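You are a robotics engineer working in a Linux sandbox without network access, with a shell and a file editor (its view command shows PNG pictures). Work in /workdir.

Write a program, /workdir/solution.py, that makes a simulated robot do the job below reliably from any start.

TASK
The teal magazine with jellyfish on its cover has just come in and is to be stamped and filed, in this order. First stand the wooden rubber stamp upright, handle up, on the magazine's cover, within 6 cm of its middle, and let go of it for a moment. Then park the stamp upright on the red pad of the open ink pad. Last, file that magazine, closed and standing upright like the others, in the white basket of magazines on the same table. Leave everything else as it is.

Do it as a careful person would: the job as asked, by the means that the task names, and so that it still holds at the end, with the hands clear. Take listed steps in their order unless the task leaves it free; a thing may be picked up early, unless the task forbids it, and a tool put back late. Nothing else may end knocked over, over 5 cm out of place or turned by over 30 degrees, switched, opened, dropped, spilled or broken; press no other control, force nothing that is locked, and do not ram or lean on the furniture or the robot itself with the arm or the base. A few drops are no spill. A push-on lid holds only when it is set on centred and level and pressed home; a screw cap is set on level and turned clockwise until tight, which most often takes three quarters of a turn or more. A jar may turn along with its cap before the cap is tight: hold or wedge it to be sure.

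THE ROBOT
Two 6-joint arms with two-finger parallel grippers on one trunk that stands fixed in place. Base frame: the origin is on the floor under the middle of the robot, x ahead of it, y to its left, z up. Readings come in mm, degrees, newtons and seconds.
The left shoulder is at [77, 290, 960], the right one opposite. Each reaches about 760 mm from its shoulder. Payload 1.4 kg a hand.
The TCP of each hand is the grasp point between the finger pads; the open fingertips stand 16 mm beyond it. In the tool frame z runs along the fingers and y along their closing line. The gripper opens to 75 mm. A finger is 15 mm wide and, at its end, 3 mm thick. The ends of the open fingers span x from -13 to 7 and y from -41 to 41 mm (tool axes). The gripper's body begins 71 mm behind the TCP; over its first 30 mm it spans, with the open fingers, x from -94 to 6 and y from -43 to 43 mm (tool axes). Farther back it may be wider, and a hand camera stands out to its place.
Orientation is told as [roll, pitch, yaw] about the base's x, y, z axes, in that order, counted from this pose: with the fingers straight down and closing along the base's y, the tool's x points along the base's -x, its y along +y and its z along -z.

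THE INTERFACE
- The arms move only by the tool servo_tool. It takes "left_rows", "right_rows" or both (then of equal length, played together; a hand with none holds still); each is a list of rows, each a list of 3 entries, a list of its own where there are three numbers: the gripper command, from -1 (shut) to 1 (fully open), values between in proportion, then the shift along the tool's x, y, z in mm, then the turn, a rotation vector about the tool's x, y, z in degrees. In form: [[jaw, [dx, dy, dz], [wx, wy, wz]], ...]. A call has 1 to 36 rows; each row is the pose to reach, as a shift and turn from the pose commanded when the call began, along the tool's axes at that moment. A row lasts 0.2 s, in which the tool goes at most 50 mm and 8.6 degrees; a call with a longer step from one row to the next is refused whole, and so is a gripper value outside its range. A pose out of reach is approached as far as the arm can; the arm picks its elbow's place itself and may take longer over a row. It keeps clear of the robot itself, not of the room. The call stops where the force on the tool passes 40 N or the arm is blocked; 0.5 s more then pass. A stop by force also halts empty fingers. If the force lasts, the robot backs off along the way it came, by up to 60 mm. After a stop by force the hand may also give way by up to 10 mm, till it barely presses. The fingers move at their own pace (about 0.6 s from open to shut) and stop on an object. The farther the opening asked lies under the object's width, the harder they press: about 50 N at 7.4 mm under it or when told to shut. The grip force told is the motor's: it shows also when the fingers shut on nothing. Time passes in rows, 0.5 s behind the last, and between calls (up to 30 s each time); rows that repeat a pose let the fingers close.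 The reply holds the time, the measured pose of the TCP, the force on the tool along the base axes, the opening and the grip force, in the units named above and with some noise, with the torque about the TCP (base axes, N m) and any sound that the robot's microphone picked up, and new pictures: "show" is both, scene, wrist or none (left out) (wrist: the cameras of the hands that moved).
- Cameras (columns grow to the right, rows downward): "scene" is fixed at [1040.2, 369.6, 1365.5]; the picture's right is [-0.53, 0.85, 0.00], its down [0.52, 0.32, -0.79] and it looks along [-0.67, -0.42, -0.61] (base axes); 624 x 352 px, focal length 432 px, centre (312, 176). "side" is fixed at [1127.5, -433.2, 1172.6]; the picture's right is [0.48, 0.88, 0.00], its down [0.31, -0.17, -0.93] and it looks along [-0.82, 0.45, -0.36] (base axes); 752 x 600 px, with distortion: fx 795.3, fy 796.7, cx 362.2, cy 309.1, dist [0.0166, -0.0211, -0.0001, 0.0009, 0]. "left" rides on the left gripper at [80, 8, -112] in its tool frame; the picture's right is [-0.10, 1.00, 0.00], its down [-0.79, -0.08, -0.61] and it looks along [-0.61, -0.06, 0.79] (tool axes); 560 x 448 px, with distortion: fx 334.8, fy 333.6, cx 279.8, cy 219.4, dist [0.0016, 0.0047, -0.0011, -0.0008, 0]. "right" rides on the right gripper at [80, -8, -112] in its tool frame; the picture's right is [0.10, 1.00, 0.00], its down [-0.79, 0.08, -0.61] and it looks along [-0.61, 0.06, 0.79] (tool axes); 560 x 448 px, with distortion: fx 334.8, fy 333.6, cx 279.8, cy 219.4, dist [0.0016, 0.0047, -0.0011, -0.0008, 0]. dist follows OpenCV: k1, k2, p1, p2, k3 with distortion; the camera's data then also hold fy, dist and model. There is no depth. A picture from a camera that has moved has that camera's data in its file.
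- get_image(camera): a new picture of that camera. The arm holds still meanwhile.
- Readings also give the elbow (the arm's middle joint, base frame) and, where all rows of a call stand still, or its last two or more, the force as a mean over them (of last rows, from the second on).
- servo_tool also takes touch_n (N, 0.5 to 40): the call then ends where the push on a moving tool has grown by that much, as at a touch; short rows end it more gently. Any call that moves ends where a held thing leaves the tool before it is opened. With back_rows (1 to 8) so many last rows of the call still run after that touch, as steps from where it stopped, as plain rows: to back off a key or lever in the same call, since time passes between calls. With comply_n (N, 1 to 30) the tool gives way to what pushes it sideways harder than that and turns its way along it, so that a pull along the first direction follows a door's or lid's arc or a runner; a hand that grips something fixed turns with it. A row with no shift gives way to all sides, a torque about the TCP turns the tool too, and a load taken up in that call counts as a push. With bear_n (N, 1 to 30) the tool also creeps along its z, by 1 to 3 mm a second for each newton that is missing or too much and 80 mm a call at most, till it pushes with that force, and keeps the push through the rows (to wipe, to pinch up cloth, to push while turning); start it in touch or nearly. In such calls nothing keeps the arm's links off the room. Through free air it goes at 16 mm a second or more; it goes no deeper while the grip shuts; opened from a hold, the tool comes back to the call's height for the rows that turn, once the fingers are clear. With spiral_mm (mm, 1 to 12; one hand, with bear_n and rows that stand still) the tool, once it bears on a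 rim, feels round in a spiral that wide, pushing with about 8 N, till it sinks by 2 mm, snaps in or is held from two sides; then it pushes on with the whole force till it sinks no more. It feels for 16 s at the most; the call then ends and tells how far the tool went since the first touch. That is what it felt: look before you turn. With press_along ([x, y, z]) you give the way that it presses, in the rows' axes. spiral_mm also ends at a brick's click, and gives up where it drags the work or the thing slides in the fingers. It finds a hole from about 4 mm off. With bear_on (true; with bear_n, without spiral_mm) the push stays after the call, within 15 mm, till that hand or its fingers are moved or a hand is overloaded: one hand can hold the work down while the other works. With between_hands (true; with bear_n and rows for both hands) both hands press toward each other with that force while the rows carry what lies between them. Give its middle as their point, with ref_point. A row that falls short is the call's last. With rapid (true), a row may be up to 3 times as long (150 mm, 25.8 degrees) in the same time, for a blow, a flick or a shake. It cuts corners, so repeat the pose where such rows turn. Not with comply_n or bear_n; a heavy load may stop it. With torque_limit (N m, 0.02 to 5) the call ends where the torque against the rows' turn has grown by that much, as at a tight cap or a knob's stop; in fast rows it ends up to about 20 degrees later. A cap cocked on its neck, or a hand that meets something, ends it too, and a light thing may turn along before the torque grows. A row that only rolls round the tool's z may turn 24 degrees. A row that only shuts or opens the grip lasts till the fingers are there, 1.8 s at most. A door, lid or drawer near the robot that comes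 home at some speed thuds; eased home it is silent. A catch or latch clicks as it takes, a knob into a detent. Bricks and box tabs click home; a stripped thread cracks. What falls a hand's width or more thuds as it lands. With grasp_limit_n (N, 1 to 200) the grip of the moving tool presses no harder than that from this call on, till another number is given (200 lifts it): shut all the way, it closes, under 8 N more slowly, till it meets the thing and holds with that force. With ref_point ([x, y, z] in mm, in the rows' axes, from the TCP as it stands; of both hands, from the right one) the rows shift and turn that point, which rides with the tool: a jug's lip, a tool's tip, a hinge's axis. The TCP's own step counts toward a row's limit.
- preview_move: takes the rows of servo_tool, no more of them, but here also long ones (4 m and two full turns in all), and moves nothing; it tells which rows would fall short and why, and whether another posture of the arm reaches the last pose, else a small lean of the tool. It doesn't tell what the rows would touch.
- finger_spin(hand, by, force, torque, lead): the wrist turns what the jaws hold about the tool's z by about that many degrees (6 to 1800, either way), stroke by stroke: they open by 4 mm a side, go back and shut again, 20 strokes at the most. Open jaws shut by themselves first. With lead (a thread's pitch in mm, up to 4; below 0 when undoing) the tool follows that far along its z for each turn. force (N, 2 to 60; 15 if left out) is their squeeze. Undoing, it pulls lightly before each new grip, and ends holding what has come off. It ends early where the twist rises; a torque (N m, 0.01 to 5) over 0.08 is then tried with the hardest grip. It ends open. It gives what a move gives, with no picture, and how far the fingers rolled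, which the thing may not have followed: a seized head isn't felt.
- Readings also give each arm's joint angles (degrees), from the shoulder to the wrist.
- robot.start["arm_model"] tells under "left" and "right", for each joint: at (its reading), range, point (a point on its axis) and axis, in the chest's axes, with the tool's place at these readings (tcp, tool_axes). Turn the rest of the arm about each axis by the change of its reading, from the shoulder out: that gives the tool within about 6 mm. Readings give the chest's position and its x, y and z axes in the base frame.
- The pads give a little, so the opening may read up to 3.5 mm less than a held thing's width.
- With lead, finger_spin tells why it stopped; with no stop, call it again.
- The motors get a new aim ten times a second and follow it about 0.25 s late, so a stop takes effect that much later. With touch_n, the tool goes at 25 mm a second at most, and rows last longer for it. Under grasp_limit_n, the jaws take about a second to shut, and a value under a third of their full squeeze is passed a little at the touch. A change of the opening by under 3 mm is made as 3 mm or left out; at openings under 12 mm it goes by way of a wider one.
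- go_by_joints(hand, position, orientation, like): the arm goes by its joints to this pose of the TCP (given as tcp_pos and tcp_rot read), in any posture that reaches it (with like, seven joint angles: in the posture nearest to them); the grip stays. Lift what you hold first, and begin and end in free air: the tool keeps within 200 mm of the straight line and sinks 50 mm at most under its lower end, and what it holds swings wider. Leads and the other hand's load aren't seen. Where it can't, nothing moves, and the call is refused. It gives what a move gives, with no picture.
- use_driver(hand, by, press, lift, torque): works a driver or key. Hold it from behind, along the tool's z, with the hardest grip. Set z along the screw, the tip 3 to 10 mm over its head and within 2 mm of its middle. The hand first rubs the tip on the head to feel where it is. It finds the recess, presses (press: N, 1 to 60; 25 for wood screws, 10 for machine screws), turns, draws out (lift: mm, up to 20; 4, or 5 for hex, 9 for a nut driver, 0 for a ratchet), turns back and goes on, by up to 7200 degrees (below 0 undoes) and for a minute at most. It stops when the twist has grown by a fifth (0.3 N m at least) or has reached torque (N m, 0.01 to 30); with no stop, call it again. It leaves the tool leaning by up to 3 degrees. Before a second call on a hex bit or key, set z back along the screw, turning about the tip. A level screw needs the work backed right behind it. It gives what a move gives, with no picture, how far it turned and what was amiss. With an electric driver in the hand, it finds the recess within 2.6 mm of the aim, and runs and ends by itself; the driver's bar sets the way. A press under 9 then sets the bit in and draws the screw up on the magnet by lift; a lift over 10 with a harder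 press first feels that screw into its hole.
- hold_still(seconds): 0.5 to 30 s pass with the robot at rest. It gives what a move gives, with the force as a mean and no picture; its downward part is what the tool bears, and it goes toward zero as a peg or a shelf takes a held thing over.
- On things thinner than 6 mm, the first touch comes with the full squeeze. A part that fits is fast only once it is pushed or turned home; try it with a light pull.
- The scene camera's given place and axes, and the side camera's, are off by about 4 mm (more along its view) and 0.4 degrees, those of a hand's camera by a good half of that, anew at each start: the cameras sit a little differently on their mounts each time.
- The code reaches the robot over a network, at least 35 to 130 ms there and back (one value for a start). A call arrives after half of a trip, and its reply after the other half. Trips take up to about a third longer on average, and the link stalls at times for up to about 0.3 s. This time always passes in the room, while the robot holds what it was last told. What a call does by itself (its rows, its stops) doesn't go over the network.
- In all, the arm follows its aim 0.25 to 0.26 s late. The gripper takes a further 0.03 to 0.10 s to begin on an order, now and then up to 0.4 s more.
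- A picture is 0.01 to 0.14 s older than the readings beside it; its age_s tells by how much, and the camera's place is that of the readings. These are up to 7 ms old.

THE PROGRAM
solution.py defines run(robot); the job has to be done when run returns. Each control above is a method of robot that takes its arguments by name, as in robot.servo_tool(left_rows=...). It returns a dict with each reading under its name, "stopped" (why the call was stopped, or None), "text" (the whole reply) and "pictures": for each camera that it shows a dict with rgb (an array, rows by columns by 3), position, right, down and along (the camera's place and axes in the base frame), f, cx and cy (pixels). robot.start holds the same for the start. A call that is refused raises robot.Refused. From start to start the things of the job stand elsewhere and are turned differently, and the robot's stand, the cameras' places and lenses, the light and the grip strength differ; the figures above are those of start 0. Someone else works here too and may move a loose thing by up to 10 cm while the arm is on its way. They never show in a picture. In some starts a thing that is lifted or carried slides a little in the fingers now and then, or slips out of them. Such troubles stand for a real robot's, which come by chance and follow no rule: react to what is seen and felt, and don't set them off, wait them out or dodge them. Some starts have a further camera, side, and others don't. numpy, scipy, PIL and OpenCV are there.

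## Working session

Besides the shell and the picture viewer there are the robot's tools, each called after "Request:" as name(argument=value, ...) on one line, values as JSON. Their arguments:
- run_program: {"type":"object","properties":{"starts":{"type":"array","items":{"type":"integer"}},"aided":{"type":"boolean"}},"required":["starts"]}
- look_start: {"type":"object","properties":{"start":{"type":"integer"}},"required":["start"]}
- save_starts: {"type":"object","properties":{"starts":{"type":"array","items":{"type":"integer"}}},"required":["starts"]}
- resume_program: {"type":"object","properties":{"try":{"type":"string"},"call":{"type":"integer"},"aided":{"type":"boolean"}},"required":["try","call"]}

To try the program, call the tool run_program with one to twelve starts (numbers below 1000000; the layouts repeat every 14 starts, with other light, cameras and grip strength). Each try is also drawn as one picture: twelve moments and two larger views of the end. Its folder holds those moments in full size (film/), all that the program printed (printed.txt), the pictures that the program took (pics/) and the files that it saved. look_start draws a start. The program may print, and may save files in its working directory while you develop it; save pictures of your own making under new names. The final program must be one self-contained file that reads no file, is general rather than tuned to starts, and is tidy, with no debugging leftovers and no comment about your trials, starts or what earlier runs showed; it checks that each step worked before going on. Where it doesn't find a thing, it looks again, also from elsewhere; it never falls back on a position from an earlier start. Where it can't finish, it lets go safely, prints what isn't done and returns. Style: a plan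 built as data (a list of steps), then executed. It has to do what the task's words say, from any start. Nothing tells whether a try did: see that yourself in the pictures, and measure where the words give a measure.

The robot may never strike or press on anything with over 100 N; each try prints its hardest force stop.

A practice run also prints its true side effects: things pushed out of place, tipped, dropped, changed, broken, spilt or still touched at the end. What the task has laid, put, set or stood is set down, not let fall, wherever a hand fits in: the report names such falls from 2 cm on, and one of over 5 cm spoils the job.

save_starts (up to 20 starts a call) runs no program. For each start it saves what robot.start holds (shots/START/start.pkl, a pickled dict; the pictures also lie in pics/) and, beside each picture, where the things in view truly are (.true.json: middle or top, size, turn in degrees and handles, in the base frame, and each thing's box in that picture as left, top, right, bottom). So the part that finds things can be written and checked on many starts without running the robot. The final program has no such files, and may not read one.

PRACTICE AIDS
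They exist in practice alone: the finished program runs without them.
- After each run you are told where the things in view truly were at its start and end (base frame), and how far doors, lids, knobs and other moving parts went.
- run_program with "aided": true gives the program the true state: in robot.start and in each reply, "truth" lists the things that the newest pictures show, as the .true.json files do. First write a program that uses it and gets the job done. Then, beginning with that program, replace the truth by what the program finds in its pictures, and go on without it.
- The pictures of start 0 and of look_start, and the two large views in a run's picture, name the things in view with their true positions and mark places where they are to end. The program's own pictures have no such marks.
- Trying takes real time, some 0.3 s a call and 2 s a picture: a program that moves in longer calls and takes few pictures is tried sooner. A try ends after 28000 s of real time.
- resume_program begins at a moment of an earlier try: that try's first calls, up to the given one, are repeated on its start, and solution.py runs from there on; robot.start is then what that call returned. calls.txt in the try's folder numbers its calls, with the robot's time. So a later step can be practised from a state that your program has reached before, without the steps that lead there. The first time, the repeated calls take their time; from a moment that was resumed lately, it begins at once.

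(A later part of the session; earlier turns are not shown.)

```bash
cd /workdir; mkdir -p dev view; cat > dev/summ.py <<'E'
import json,glob,pickle,sys
import numpy as np
for s in map(int,sys.argv[1:]):
    st=pickle.load(open(f'shots/{s}/start.pkl','rb'))
    print('=====',s,list(st['pictures']),'chest',st['chest position'],st['chest axes'][0], 'L',st['left_tcp_pos'],'R',st['right_tcp_pos'])
    print('  scene',st['pictures']['scene']['position'],st['pictures']['scene']['along'],st['pictures']['scene']['f'],st['pictures']['scene']['rgb'].shape, st['pictures']['left']['f'], st['pictures']['left']['rgb'].shape)
    seen={}
    for f in glob.glob(f'shots/{s}/pics/*.true.json'):
        for t in json.load(open(f))['things']:
            k=(t['name'],tuple(t.get('centre',t.get('top'))))
            seen[k]=t
    for k,t in sorted(seen.items()):
        if t['name'].startswith('front half'): continue
        print('  ',{a:b for a,b in t.items() if a!='box'})
E
python3 dev/summ.py 0 1 2 3 4 5 6 7 8 9 10 11 12 13
python3 - <<'E'
import pickle,numpy as np,cv2
for cam in ['scene','left','right','side']:
    ims=[]
    for s in range(14):
        st=pickle.load(open(f'shots/{s}/start.pkl','rb'))
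        if cam not in st['pictures']: continue
        im=st['pictures'][cam]['rgb'][:,:,::-1].copy()
        im=cv2.resize(im,{'scene':(624,352),'left':(480,384),'right':(480,384),'side':(480,384)}[cam])
        cv2.putText(im,str(s),(5,25),0,0.8,(0,255,255),2)
        ims.append(im)
    n=3 if cam=='scene' else 4
    while len(ims)%n: ims.append(np.zeros_like(ims[0]))
    cv2.imwrite(f'view/all_{cam}.png',np.vstack([np.hstack(ims[i:i+n]) for i in range(0,len(ims),n)]))
E
```

```text
===== 0 ['scene', 'right', 'left', 'side'] chest [-0.2, 0.1, 959.9] [1.0, -0.0002, 0.0] L [309.2, 121.6, 987.3] R [313.8, -114.8, 986.7]
  scene [1040.2  369.6 1365.5] [-0.6703 -0.4184 -0.6129] 431.5 (352, 624, 3) 334.8 (448, 560, 3)
   {'name': 'ink pad', 'top': [470.0, -311.0, 734.0], 'size': [96.0, 58.0], 'yaw': 22.0}
   {'name': 'magazine', 'centre': [527.0, 298.0, 862.0], 'size': [205.0, 280.0, 2.0], 'yaw': 0.0, 'tilt': 82, 'foot_top_z': [723.0, 1001.0]}
   {'name': 'magazine', 'centre': [529.0, 276.0, 858.0], 'size': [205.0, 275.0, 2.0], 'yaw': 0.0, 'tilt': 80, 'foot_top_z': [723.0, 994.0]}
   {'name': 'magazine', 'centre': [532.0, 254.0, 856.0], 'size': [205.0, 275.0, 2.0], 'yaw': 0.0, 'tilt': 75, 'foot_top_z': [723.0, 989.0]}
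   {'name': 'magazine', 'centre': [532.0, 292.0, 855.0], 'size': [205.0, 266.0, 2.0], 'yaw': 0.0, 'tilt': 82, 'foot_top_z': [723.0, 987.0]}
   {'name': 'magazine', 'centre': [533.0, 287.0, 859.0], 'size': [205.0, 275.0, 2.0], 'yaw': 0.0, 'tilt': 82, 'foot_top_z': [723.0, 996.0]}
   {'name': 'magazine', 'centre': [537.0, 265.0, 857.0], 'size': [205.0, 275.0, 2.0], 'yaw': 0.0, 'tilt': 77, 'foot_top_z': [723.0, 992.0]}
   {'name': 'magazine', 'centre': [610.0, -60.0, 819.0], 'size': [205.0, 275.0, 2.0], 'yaw': 0.0, 'tilt': 0, 'foot_top_z': [818.0, 820.0]}
   {'name': 'rubber stamp', 'centre': [401.0, 120.0, 759.0], 'size': [62.0, 32.0, 78.0], 'yaw': 18.0, 'tilt': 0, 'foot_top_z': [720.0, 798.0], 'handles': [[401.0, 120.0, 781.0]]}
===== 1 ['scene', 'right', 'left', 'side'] chest [0.1, -0.0, 959.9] [1.0, -0.0002, 0.0] L [312.7, 108.4, 987.7] R [297.9, -151.2, 986.5]
  scene [ 910.3 -516.4 1465.2] [-0.5875  0.4383 -0.6803] 483.6 (352, 624, 3) 334.8 (448, 560, 3)
   {'name': 'ink pad', 'top': [368.0, -401.0, 734.0], 'size': [96.0, 58.0], 'yaw': -89.0}
   {'name': 'magazine', 'centre': [477.0, 298.0, 862.0], 'size': [205.0, 280.0, 2.0], 'yaw': 0.0, 'tilt': 82, 'foot_top_z': [723.0, 1001.0]}
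   {'name': 'magazine', 'centre': [479.0, 276.0, 858.0], 'size': [205.0, 275.0, 2.0], 'yaw': 0.0, 'tilt': 80, 'foot_top_z': [723.0, 994.0]}
   {'name': 'magazine', 'centre': [482.0, 254.0, 856.0], 'size': [205.0, 275.0, 2.0], 'yaw': 0.0, 'tilt': 75, 'foot_top_z': [723.0, 989.0]}
   {'name': 'magazine', 'centre': [482.0, 292.0, 855.0], 'size': [205.0, 266.0, 2.0], 'yaw': 0.0, 'tilt': 82, 'foot_top_z': [723.0, 987.0]}
   {'name': 'magazine', 'centre': [483.0, 287.0, 859.0], 'size': [205.0, 275.0, 2.0], 'yaw': 0.0, 'tilt': 82, 'foot_top_z': [723.0, 996.0]}
   {'name': 'magazine', 'centre': [487.0, 265.0, 857.0], 'size': [205.0, 275.0, 2.0], 'yaw': 0.0, 'tilt': 77, 'foot_top_z': [723.0, 992.0]}
   {'name': 'magazine', 'centre': [560.0, -60.0, 819.0], 'size': [205.0, 275.0, 2.0], 'yaw': 0.0, 'tilt': 0, 'foot_top_z': [818.0, 820.0]}
   {'name': 'rubber stamp', 'centre': [342.0, -95.0, 759.0], 'size': [62.0, 32.0, 78.0], 'yaw': 89.0, 'tilt': 0, 'foot_top_z': [720.0, 798.0], 'handles': [[342.0, -95.0, 781.0]]}
   {'name': 'white plastic basket', 'top': [480.0, 250.0, 723.0], 'size': [226.0, 132.0], 'yaw': 0.0}
===== 2 ['scene', 'right', 'left', 'side'] chest [0.0, 0.1, 959.9] [1.0, -0.0002, 0.0] L [317.4, 107.1, 986.9] R [336.7, -205.8, 987.0]
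  scene [1038.9 -275.8 1452.5] [-0.7144  0.1876 -0.6741] 455.9 (352, 624, 3) 334.8 (448, 560, 3)
   {'name': 'ink pad', 'top': [330.0, -419.0, 734.0], 'size': [96.0, 58.0], 'yaw': -83.0}
   {'name': 'magazine', 'centre': [477.0, 248.0, 862.0], 'size': [205.0, 280.0, 2.0], 'yaw': 0.0, 'tilt': 82, 'foot_top_z': [723.0, 1001.0]}
   {'name': 'magazine', 'centre': [479.0, 226.0, 858.0], 'size': [205.0, 275.0, 2.0], 'yaw': 0.0, 'tilt': 80, 'foot_top_z': [723.0, 994.0]}
   {'name': 'magazine', 'centre': [482.0, 204.0, 856.0], 'size': [205.0, 275.0, 2.0], 'yaw': 0.0, 'tilt': 75, 'foot_top_z': [723.0, 989.0]}
   {'name': 'magazine', 'centre': [482.0, 242.0, 855.0], 'size': [205.0, 266.0, 2.0], 'yaw': 0.0, 'tilt': 82, 'foot_top_z': [723.0, 987.0]}
   {'name': 'magazine', 'centre': [483.0, 237.0, 859.0], 'size': [205.0, 275.0, 2.0], 'yaw': 0.0, 'tilt': 82, 'foot_top_z': [723.0, 996.0]}
   {'name': 'magazine', 'centre': [487.0, 215.0, 857.0], 'size': [205.0, 275.0, 2.0], 'yaw': 0.0, 'tilt': 77, 'foot_top_z': [723.0, 992.0]}
   {'name': 'magazine', 'centre': [560.0, -110.0, 819.0], 'size': [205.0, 275.0, 2.0], 'yaw': 0.0, 'tilt': 0, 'foot_top_z': [818.0, 820.0]}
   {'name': 'rubber stamp', 'centre': [326.0, 31.0, 759.0], 'size': [62.0, 32.0, 78.0], 'yaw': 108.0, 'tilt': 0, 'foot_top_z': [720.0, 798.0], 'handles': [[326.0, 31.0, 781.0]]}
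===== 3 ['scene', 'right', 'left', 'side'] chest [0.2, -0.1, 959.9] [1.0, -0.0002, 0.0] L [261.4, 76.3, 987.2] R [286.5, -170.9, 986.5]
  scene [1011.6   10.  1459.3] [-0.716  -0.0191 -0.6979] 470.0 (352, 624, 3) 334.8 (448, 560, 3)
   {'name': 'ink pad', 'top': [392.0, -294.0, 734.0], 'size': [96.0, 58.0], 'yaw': -162.0}
   {'name': 'ink pad', 'centre': [403.0, -328.0, 728.0], 'size': [110.0, 144.0, 16.0], 'yaw': -162.0, 'tilt': 0, 'foot_top_z': [720.0, 736.0]}
   {'name': 'magazine', 'centre': [477.0, 298.0, 862.0], 'size': [205.0, 280.0, 2.0], 'yaw': 0.0, 'tilt': 82, 'foot_top_z': [723.0, 1001.0]}
   {'name': 'magazine', 'centre': [479.0, 276.0, 858.0], 'size': [205.0, 275.0, 2.0], 'yaw': 0.0, 'tilt': 80, 'foot_top_z': [723.0, 994.0]}
   {'name': 'magazine', 'centre': [482.0, 254.0, 856.0], 'size': [205.0, 275.0, 2.0], 'yaw': 0.0, 'tilt': 75, 'foot_top_z': [723.0, 989.0]}
   {'name': 'magazine', 'centre': [483.0, 287.0, 859.0], 'size': [205.0, 275.0, 2.0], 'yaw': 0.0, 'tilt': 82, 'foot_top_z': [723.0, 996.0]}
   {'name': 'magazine', 'centre': [487.0, 265.0, 857.0], 'size': [205.0, 275.0, 2.0], 'yaw': 0.0, 'tilt': 77, 'foot_top_z': [723.0, 992.0]}
   {'name': 'magazine', 'centre': [560.0, -60.0, 819.0], 'size': [205.0, 275.0, 2.0], 'yaw': 0.0, 'tilt': 0, 'foot_top_z': [818.0, 820.0]}
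   {'name': 'plastic basket', 'centre': [510.0, -60.0, 769.0], 'size': [271.0, 177.0, 98.0], 'yaw': 0.0, 'tilt': 0, 'foot_top_z': [720.0, 818.0]}
   {'name': 'rubber stamp', 'centre': [331.0, 27.0, 759.0], 'size': [62.0, 32.0, 78.0], 'yaw': -77.0, 'tilt': 0, 'foot_top_z': [720.0, 798.0], 'handles': [[331.0, 27.0, 781.0]]}
===== 4 ['scene', 'right', 'left', 'side'] chest [-0.2, 0.2, 960.1] [1.0, -0.0002, 0.0] L [261.9, 74.8, 987.3] R [287.4, -169.4, 987.0]
  scene [ 879.4  112.4 1642.6] [-0.5215 -0.1686 -0.8364] 433.7 (352, 624, 3) 334.8 (448, 560, 3)
   {'name': 'ink pad', 'top': [430.0, -393.0, 734.0], 'size': [96.0, 58.0], 'yaw': -67.0}
   {'name': 'magazine', 'centre': [477.0, 298.0, 862.0], 'size': [205.0, 280.0, 2.0], 'yaw': 0.0, 'tilt': 82, 'foot_top_z': [723.0, 1001.0]}
   {'name': 'magazine', 'centre': [479.0, 276.0, 858.0], 'size': [205.0, 275.0, 2.0], 'yaw': 0.0, 'tilt': 80, 'foot_top_z': [723.0, 994.0]}
   {'name': 'magazine', 'centre': [482.0, 254.0, 856.0], 'size': [205.0, 275.0, 2.0], 'yaw': 0.0, 'tilt': 75, 'foot_top_z': [723.0, 989.0]}
   {'name': 'magazine', 'centre': [483.0, 287.0, 859.0], 'size': [205.0, 275.0, 2.0], 'yaw': 0.0, 'tilt': 82, 'foot_top_z': [723.0, 996.0]}
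   {'name': 'magazine', 'centre': [487.0, 265.0, 857.0], 'size': [205.0, 275.0, 2.0], 'yaw': 0.0, 'tilt': 77, 'foot_top_z': [723.0, 992.0]}
   {'name': 'magazine', 'centre': [560.0, -60.0, 819.0], 'size': [205.0, 275.0, 2.0], 'yaw': 0.0, 'tilt': 0, 'foot_top_z': [818.0, 820.0]}
   {'name': 'plastic basket', 'centre': [510.0, -60.0, 769.0], 'size': [271.0, 177.0, 98.0], 'yaw': 0.0, 'tilt': 0, 'foot_top_z': [720.0, 818.0]}
   {'name': 'rubber stamp', 'centre': [380.0, 82.0, 759.0], 'size': [62.0, 32.0, 78.0], 'yaw': 40.0, 'tilt': 0, 'foot_top_z': [720.0, 798.0], 'handles': [[380.0, 82.0, 781.0]]}
===== 5 ['scene', 'right', 'left', 'side'] chest [-0.0, 0.0, 960.0] [1.0, 0.0, 0.0] L [337.0, 208.0, 986.6] R [261.9, -73.5, 986.6]
  scene [ 396.8 -648.2 1838. ] [ 0.0875  0.5847 -0.8065] 483.6 (352, 624, 3) 334.8 (448, 560, 3)
   {'name': 'ink pad', 'top': [537.0, -176.0, 734.0], 'size': [96.0, 58.0], 'yaw': 99.0}
   {'name': 'magazine', 'centre': [526.0, 358.0, 864.0], 'size': [205.0, 285.0, 2.0], 'yaw': 0.0, 'tilt': 82, 'foot_top_z': [723.0, 1006.0]}
   {'name': 'magazine', 'centre': [527.0, 348.0, 862.0], 'size': [205.0, 280.0, 2.0], 'yaw': 0.0, 'tilt': 82, 'foot_top_z': [723.0, 1001.0]}
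   {'name': 'magazine', 'centre': [529.0, 326.0, 858.0], 'size': [205.0, 275.0, 2.0], 'yaw': 0.0, 'tilt': 80, 'foot_top_z': [723.0, 994.0]}
   {'name': 'magazine', 'centre': [531.0, 304.0, 856.0], 'size': [205.0, 275.0, 2.0], 'yaw': 0.0, 'tilt': 75, 'foot_top_z': [723.0, 989.0]}
   {'name': 'magazine', 'centre': [533.0, 337.0, 859.0], 'size': [205.0, 275.0, 2.0], 'yaw': 0.0, 'tilt': 82, 'foot_top_z': [723.0, 996.0]}
   {'name': 'magazine', 'centre': [537.0, 315.0, 857.0], 'size': [205.0, 275.0, 2.0], 'yaw': 0.0, 'tilt': 77, 'foot_top_z': [723.0, 992.0]}
   {'name': 'magazine', 'centre': [610.0, -10.0, 819.0], 'size': [205.0, 275.0, 2.0], 'yaw': 0.0, 'tilt': 0, 'foot_top_z': [818.0, 820.0]}
   {'name': 'rubber stamp', 'centre': [495.0, 137.0, 759.0], 'size': [62.0, 32.0, 78.0], 'yaw': -162.0, 'tilt': 0, 'foot_top_z': [720.0, 798.0], 'handles': [[495.0, 137.0, 781.0]]}
===== 6 ['scene', 'right', 'left', 'side'] chest [-0.2, 0.1, 960.0] [1.0, -0.0002, 0.0] L [267.0, 60.5, 987.6] R [330.1, -216.0, 986.9]
  scene [1085.8 -127.6 1467.2] [-0.7476  0.0106 -0.664 ] 483.6 (352, 624, 3) 334.8 (448, 560, 3)
   {'name': 'ink pad', 'top': [394.0, -468.0, 734.0], 'size': [96.0, 58.0], 'yaw': -54.0}
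   {'name': 'magazine', 'centre': [477.0, 248.0, 862.0], 'size': [205.0, 280.0, 2.0], 'yaw': 0.0, 'tilt': 82, 'foot_top_z': [723.0, 1001.0]}
   {'name': 'magazine', 'centre': [479.0, 226.0, 858.0], 'size': [205.0, 275.0, 2.0], 'yaw': 0.0, 'tilt': 80, 'foot_top_z': [723.0, 994.0]}
   {'name': 'magazine', 'centre': [482.0, 204.0, 856.0], 'size': [205.0, 275.0, 2.0], 'yaw': 0.0, 'tilt': 75, 'foot_top_z': [723.0, 989.0]}
   {'name': 'magazine', 'centre': [482.0, 242.0, 855.0], 'size': [205.0, 266.0, 2.0], 'yaw': 0.0, 'tilt': 82, 'foot_top_z': [723.0, 987.0]}
   {'name': 'magazine', 'centre': [483.0, 237.0, 859.0], 'size': [205.0, 275.0, 2.0], 'yaw': 0.0, 'tilt': 82, 'foot_top_z': [723.0, 996.0]}
   {'name': 'magazine', 'centre': [487.0, 215.0, 857.0], 'size': [205.0, 275.0, 2.0], 'yaw': 0.0, 'tilt': 77, 'foot_top_z': [723.0, 992.0]}
   {'name': 'magazine', 'centre': [560.0, -110.0, 819.0], 'size': [205.0, 275.0, 2.0], 'yaw': 0.0, 'tilt': 0, 'foot_top_z': [818.0, 820.0]}
   {'name': 'rubber stamp', 'centre': [335.0, -40.0, 759.0], 'size': [62.0, 32.0, 78.0], 'yaw': -83.0, 'tilt': 0, 'foot_top_z': [720.0, 798.0], 'handles': [[335.0, -40.0, 781.0]]}
===== 7 ['scene', 'right', 'left', 'side'] chest [-0.0, -0.0, 959.9] [1.0, -0.0002, 0.0] L [307.6, 125.7, 987.5] R [292.2, -159.6, 987.0]
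  scene [ 834.8 -263.3 1609.6] [-0.453   0.2525 -0.855 ] 427.0 (352, 624, 3) 334.8 (448, 560, 3)
   {'name': 'ink pad', 'top': [524.0, -269.0, 734.0], 'size': [96.0, 58.0], 'yaw': 91.0}
   {'name': 'magazine', 'centre': [477.0, 298.0, 862.0], 'size': [205.0, 280.0, 2.0], 'yaw': 0.0, 'tilt': 82, 'foot_top_z': [723.0, 1001.0]}
   {'name': 'magazine', 'centre': [479.0, 276.0, 858.0], 'size': [205.0, 275.0, 2.0], 'yaw': 0.0, 'tilt': 80, 'foot_top_z': [723.0, 994.0]}
   {'name': 'magazine', 'centre': [482.0, 254.0, 856.0], 'size': [205.0, 275.0, 2.0], 'yaw': 0.0, 'tilt': 75, 'foot_top_z': [723.0, 989.0]}
   {'name': 'magazine', 'centre': [482.0, 292.0, 855.0], 'size': [205.0, 266.0, 2.0], 'yaw': 0.0, 'tilt': 82, 'foot_top_z': [723.0, 987.0]}
   {'name': 'magazine', 'centre': [483.0, 287.0, 859.0], 'size': [205.0, 275.0, 2.0], 'yaw': 0.0, 'tilt': 82, 'foot_top_z': [723.0, 996.0]}
   {'name': 'magazine', 'centre': [487.0, 265.0, 857.0], 'size': [205.0, 275.0, 2.0], 'yaw': 0.0, 'tilt': 77, 'foot_top_z': [723.0, 992.0]}
   {'name': 'magazine', 'centre': [560.0, -60.0, 819.0], 'size': [205.0, 275.0, 2.0], 'yaw': 0.0, 'tilt': 0, 'foot_top_z': [818.0, 820.0]}
   {'name': 'rubber stamp', 'centre': [431.0, 91.0, 759.0], 'size': [62.0, 32.0, 78.0], 'yaw': 77.0, 'tilt': 0, 'foot_top_z': [720.0, 798.0], 'handles': [[431.0, 91.0, 781.0]]}
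===== 8 ['scene', 'right', 'left', 'side'] chest [0.0, 0.0, 959.9] [1.0, 0.0, 0.0] L [290.7, 163.4, 987.0] R [314.3, -108.4, 986.5]
  scene [1097.  -126.3 1387.4] [-0.778   0.1587 -0.6079] 483.6 (352, 624, 3) 334.8 (448, 560, 3)
   {'name': 'ink pad', 'top': [410.0, -276.0, 734.0], 'size': [96.0, 58.0], 'yaw': -121.0}
   {'name': 'magazine', 'centre': [477.0, 348.0, 862.0], 'size': [205.0, 280.0, 2.0], 'yaw': 0.0, 'tilt': 82, 'foot_top_z': [723.0, 1001.0]}
   {'name': 'magazine', 'centre': [479.0, 326.0, 858.0], 'size': [205.0, 275.0, 2.0], 'yaw': 0.0, 'tilt': 80, 'foot_top_z': [723.0, 994.0]}
   {'name': 'magazine', 'centre': [481.0, 304.0, 856.0], 'size': [205.0, 275.0, 2.0], 'yaw': 0.0, 'tilt': 75, 'foot_top_z': [723.0, 989.0]}
   {'name': 'magazine', 'centre': [482.0, 342.0, 855.0], 'size': [205.0, 266.0, 2.0], 'yaw': 0.0, 'tilt': 82, 'foot_top_z': [723.0, 987.0]}
   {'name': 'magazine', 'centre': [483.0, 337.0, 859.0], 'size': [205.0, 275.0, 2.0], 'yaw': 0.0, 'tilt': 82, 'foot_top_z': [723.0, 996.0]}
   {'name': 'magazine', 'centre': [487.0, 315.0, 857.0], 'size': [205.0, 275.0, 2.0], 'yaw': 0.0, 'tilt': 77, 'foot_top_z': [723.0, 992.0]}
   {'name': 'magazine', 'centre': [560.0, -10.0, 819.0], 'size': [205.0, 275.0, 2.0], 'yaw': 0.0, 'tilt': 0, 'foot_top_z': [818.0, 820.0]}
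   {'name': 'rubber stamp', 'centre': [377.0, 163.0, 759.0], 'size': [62.0, 32.0, 78.0], 'yaw': -158.0, 'tilt': 0, 'foot_top_z': [720.0, 798.0], 'handles': [[377.0, 163.0, 781.0]]}
===== 9 ['scene', 'right', 'left', 'side'] chest [0.1, -0.1, 960.0] [1.0, -0.0002, 0.0] L [301.3, 144.0, 1025.1] R [250.1, -105.6, 1024.6]
  scene [ 878.  -180.1 1623.9] [-0.5158  0.1773 -0.8382] 430.7 (352, 624, 3) 334.8 (448, 560, 3)
   {'name': 'ink pad', 'top': [439.0, -313.0, 734.0], 'size': [96.0, 58.0], 'yaw': 81.0}
   {'name': 'magazine', 'centre': [477.0, 348.0, 862.0], 'size': [205.0, 280.0, 2.0], 'yaw': 0.0, 'tilt': 82, 'foot_top_z': [723.0, 1001.0]}
   {'name': 'magazine', 'centre': [479.0, 326.0, 858.0], 'size': [205.0, 275.0, 2.0], 'yaw': 0.0, 'tilt': 80, 'foot_top_z': [723.0, 994.0]}
   {'name': 'magazine', 'centre': [482.0, 304.0, 856.0], 'size': [205.0, 275.0, 2.0], 'yaw': 0.0, 'tilt': 75, 'foot_top_z': [723.0, 989.0]}
   {'name': 'magazine', 'centre': [482.0, 342.0, 855.0], 'size': [205.0, 266.0, 2.0], 'yaw': 0.0, 'tilt': 82, 'foot_top_z': [723.0, 987.0]}
   {'name': 'magazine', 'centre': [483.0, 337.0, 859.0], 'size': [205.0, 275.0, 2.0], 'yaw': 0.0, 'tilt': 82, 'foot_top_z': [723.0, 996.0]}
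   {'name': 'magazine', 'centre': [487.0, 315.0, 857.0], 'size': [205.0, 275.0, 2.0], 'yaw': 0.0, 'tilt': 77, 'foot_top_z': [723.0, 992.0]}
   {'name': 'magazine', 'centre': [560.0, -10.0, 819.0], 'size': [205.0, 275.0, 2.0], 'yaw': 0.0, 'tilt': 0, 'foot_top_z': [818.0, 820.0]}
   {'name': 'rubber stamp', 'centre': [378.0, 136.0, 759.0], 'size': [62.0, 32.0, 78.0], 'yaw': -23.0, 'tilt': 0, 'foot_top_z': [720.0, 798.0], 'handles': [[378.0, 136.0, 781.0]]}
===== 10 ['scene', 'right', 'left', 'side'] chest [0.0, 0.1, 960.0] [1.0, -0.0002, 0.0] L [277.8, 441.8, 1024.5] R [285.0, -170.8, 1013.9]
  scene [ 998.6 -263.6 1530.3] [-0.6265  0.2283 -0.7452] 446.9 (352, 624, 3) 334.8 (448, 560, 3)
   {'name': 'ink pad', 'top': [436.0, -299.0, 734.0], 'size': [96.0, 58.0], 'yaw': -88.0}
   {'name': 'magazine', 'centre': [476.0, 258.0, 864.0], 'size': [205.0, 285.0, 2.0], 'yaw': 0.0, 'tilt': 82, 'foot_top_z': [723.0, 1006.0]}
   {'name': 'magazine', 'centre': [477.0, 248.0, 862.0], 'size': [205.0, 280.0, 2.0], 'yaw': 0.0, 'tilt': 82, 'foot_top_z': [723.0, 1001.0]}
   {'name': 'magazine', 'centre': [479.0, 261.0, 853.0], 'size': [205.0, 263.0, 2.0], 'yaw': 0.0, 'tilt': 82, 'foot_top_z': [723.0, 984.0]}
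   {'name': 'magazine', 'centre': [480.0, 267.0, 860.0], 'size': [205.0, 277.0, 2.0], 'yaw': 0.0, 'tilt': 82, 'foot_top_z': [723.0, 998.0]}
   {'name': 'magazine', 'centre': [481.0, 272.0, 856.0], 'size': [205.0, 268.0, 2.0], 'yaw': 0.0, 'tilt': 82, 'foot_top_z': [723.0, 989.0]}
   {'name': 'magazine', 'centre': [481.0, 282.0, 858.0], 'size': [205.0, 272.0, 2.0], 'yaw': 0.0, 'tilt': 82, 'foot_top_z': [723.0, 993.0]}
   {'name': 'magazine', 'centre': [491.0, 278.0, 863.0], 'size': [205.0, 283.0, 2.0], 'yaw': 0.0, 'tilt': 82, 'foot_top_z': [723.0, 1004.0]}
   {'name': 'magazine', 'centre': [560.0, -110.0, 819.0], 'size': [205.0, 275.0, 2.0], 'yaw': 0.0, 'tilt': 0, 'foot_top_z': [818.0, 820.0]}
   {'name': 'rubber stamp', 'centre': [445.0, 70.0, 759.0], 'size': [62.0, 32.0, 78.0], 'yaw': 154.0, 'tilt': 0, 'foot_top_z': [720.0, 798.0], 'handles': [[445.0, 70.0, 781.0]]}
===== 11 ['scene', 'right', 'left', 'side'] chest [-0.1, -0.1, 960.0] [1.0, 0.0, 0.0] L [288.4, 166.5, 987.1] R [260.0, -81.6, 987.1]
  scene [ 983.3    5.  1570.4] [-0.6035  0.0199 -0.7971] 443.5 (352, 624, 3) 334.8 (448, 560, 3)
   {'name': 'ink pad', 'top': [440.0, -280.0, 734.0], 'size': [96.0, 58.0], 'yaw': 145.0}
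   {'name': 'magazine', 'centre': [527.0, 348.0, 862.0], 'size': [205.0, 280.0, 2.0], 'yaw': 0.0, 'tilt': 82, 'foot_top_z': [723.0, 1001.0]}
   {'name': 'magazine', 'centre': [529.0, 326.0, 858.0], 'size': [205.0, 275.0, 2.0], 'yaw': 0.0, 'tilt': 80, 'foot_top_z': [723.0, 994.0]}
   {'name': 'magazine', 'centre': [531.0, 304.0, 856.0], 'size': [205.0, 275.0, 2.0], 'yaw': 0.0, 'tilt': 75, 'foot_top_z': [723.0, 989.0]}
   {'name': 'magazine', 'centre': [532.0, 342.0, 855.0], 'size': [205.0, 266.0, 2.0], 'yaw': 0.0, 'tilt': 82, 'foot_top_z': [723.0, 987.0]}
   {'name': 'magazine', 'centre': [533.0, 337.0, 859.0], 'size': [205.0, 275.0, 2.0], 'yaw': 0.0, 'tilt': 82, 'foot_top_z': [723.0, 996.0]}
   {'name': 'magazine', 'centre': [537.0, 315.0, 857.0], 'size': [205.0, 275.0, 2.0], 'yaw': 0.0, 'tilt': 77, 'foot_top_z': [723.0, 992.0]}
   {'name': 'magazine', 'centre': [610.0, -10.0, 819.0], 'size': [205.0, 275.0, 2.0], 'yaw': 0.0, 'tilt': 0, 'foot_top_z': [818.0, 820.0]}
   {'name': 'rubber stamp', 'centre': [392.0, 141.0, 759.0], 'size': [62.0, 32.0, 78.0], 'yaw': 107.0, 'tilt': 0, 'foot_top_z': [720.0, 798.0], 'handles': [[392.0, 141.0, 781.0]]}
===== 12 ['scene', 'right', 'left', 'side'] chest [-0.0, -0.1, 960.0] [1.0, -0.0002, 0.0] L [301.7, 138.8, 986.8] R [311.9, -116.3, 987.3]
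  scene [1256.3 -284.9 1719.9] [-0.6561  0.2494 -0.7123] 483.6 (352, 624, 3) 334.8 (448, 560, 3)
   {'name': 'ink pad', 'top': [488.0, -231.0, 734.0], 'size': [96.0, 58.0], 'yaw': -131.0}
   {'name': 'magazine', 'centre': [527.0, 348.0, 862.0], 'size': [205.0, 280.0, 2.0], 'yaw': 0.0, 'tilt': 82, 'foot_top_z': [723.0, 1001.0]}
   {'name': 'magazine', 'centre': [529.0, 326.0, 858.0], 'size': [205.0, 275.0, 2.0], 'yaw': 0.0, 'tilt': 80, 'foot_top_z': [723.0, 994.0]}
   {'name': 'magazine', 'centre': [532.0, 304.0, 856.0], 'size': [205.0, 275.0, 2.0], 'yaw': 0.0, 'tilt': 75, 'foot_top_z': [723.0, 989.0]}
   {'name': 'magazine', 'centre': [532.0, 342.0, 855.0], 'size': [205.0, 266.0, 2.0], 'yaw': 0.0, 'tilt': 82, 'foot_top_z': [723.0, 987.0]}
   {'name': 'magazine', 'centre': [533.0, 337.0, 859.0], 'size': [205.0, 275.0, 2.0], 'yaw': 0.0, 'tilt': 82, 'foot_top_z': [723.0, 996.0]}
   {'name': 'magazine', 'centre': [537.0, 315.0, 857.0], 'size': [205.0, 275.0, 2.0], 'yaw': 0.0, 'tilt': 77, 'foot_top_z': [723.0, 992.0]}
   {'name': 'magazine', 'centre': [610.0, -10.0, 819.0], 'size': [205.0, 275.0, 2.0], 'yaw': 0.0, 'tilt': 0, 'foot_top_z': [818.0, 820.0]}
   {'name': 'rubber stamp', 'centre': [393.0, -12.0, 759.0], 'size': [62.0, 32.0, 78.0], 'yaw': 96.0, 'tilt': 0, 'foot_top_z': [720.0, 798.0], 'handles': [[393.0, -12.0, 781.0]]}
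   {'name': 'white plastic basket', 'top': [530.0, 300.0, 723.0], 'size': [226.0, 132.0], 'yaw': 0.0}
===== 13 ['scene', 'right', 'left', 'side'] chest [0.0, -0.1, 960.1] [1.0, -0.0002, 0.0] L [302.8, 139.2, 987.5] R [311.4, -117.8, 987.1]
  scene [ 941.7  -56.2 1638.6] [-0.5692  0.0307 -0.8216] 483.6 (352, 624, 3) 334.8 (448, 560, 3)
   {'name': 'ink pad', 'top': [461.0, -363.0, 734.0], 'size': [96.0, 58.0], 'yaw': 66.0}
   {'name': 'magazine', 'centre': [477.0, 348.0, 862.0], 'size': [205.0, 280.0, 2.0], 'yaw': 0.0, 'tilt': 82, 'foot_top_z': [723.0, 1001.0]}
   {'name': 'magazine', 'centre': [479.0, 326.0, 858.0], 'size': [205.0, 275.0, 2.0], 'yaw': 0.0, 'tilt': 80, 'foot_top_z': [723.0, 994.0]}
   {'name': 'magazine', 'centre': [482.0, 304.0, 856.0], 'size': [205.0, 275.0, 2.0], 'yaw': 0.0, 'tilt': 75, 'foot_top_z': [723.0, 989.0]}
   {'name': 'magazine', 'centre': [482.0, 342.0, 855.0], 'size': [205.0, 266.0, 2.0], 'yaw': 0.0, 'tilt': 82, 'foot_top_z': [723.0, 987.0]}
   {'name': 'magazine', 'centre': [483.0, 337.0, 859.0], 'size': [205.0, 275.0, 2.0], 'yaw': 0.0, 'tilt': 82, 'foot_top_z': [723.0, 996.0]}
   {'name': 'magazine', 'centre': [487.0, 315.0, 857.0], 'size': [205.0, 275.0, 2.0], 'yaw': 0.0, 'tilt': 77, 'foot_top_z': [723.0, 992.0]}
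   {'name': 'magazine', 'centre': [560.0, -10.0, 819.0], 'size': [205.0, 275.0, 2.0], 'yaw': 0.0, 'tilt': 0, 'foot_top_z': [818.0, 820.0]}
   {'name': 'rubber stamp', 'centre': [380.0, 144.0, 759.0], 'size': [62.0, 32.0, 78.0], 'yaw': -46.0, 'tilt': 0, 'foot_top_z': [720.0, 798.0], 'handles': [[380.0, 144.0, 781.0]]}
   {'name': 'white plastic basket', 'top': [480.0, 300.0, 723.0], 'size': [226.0, 132.0], 'yaw': 0.0}
```

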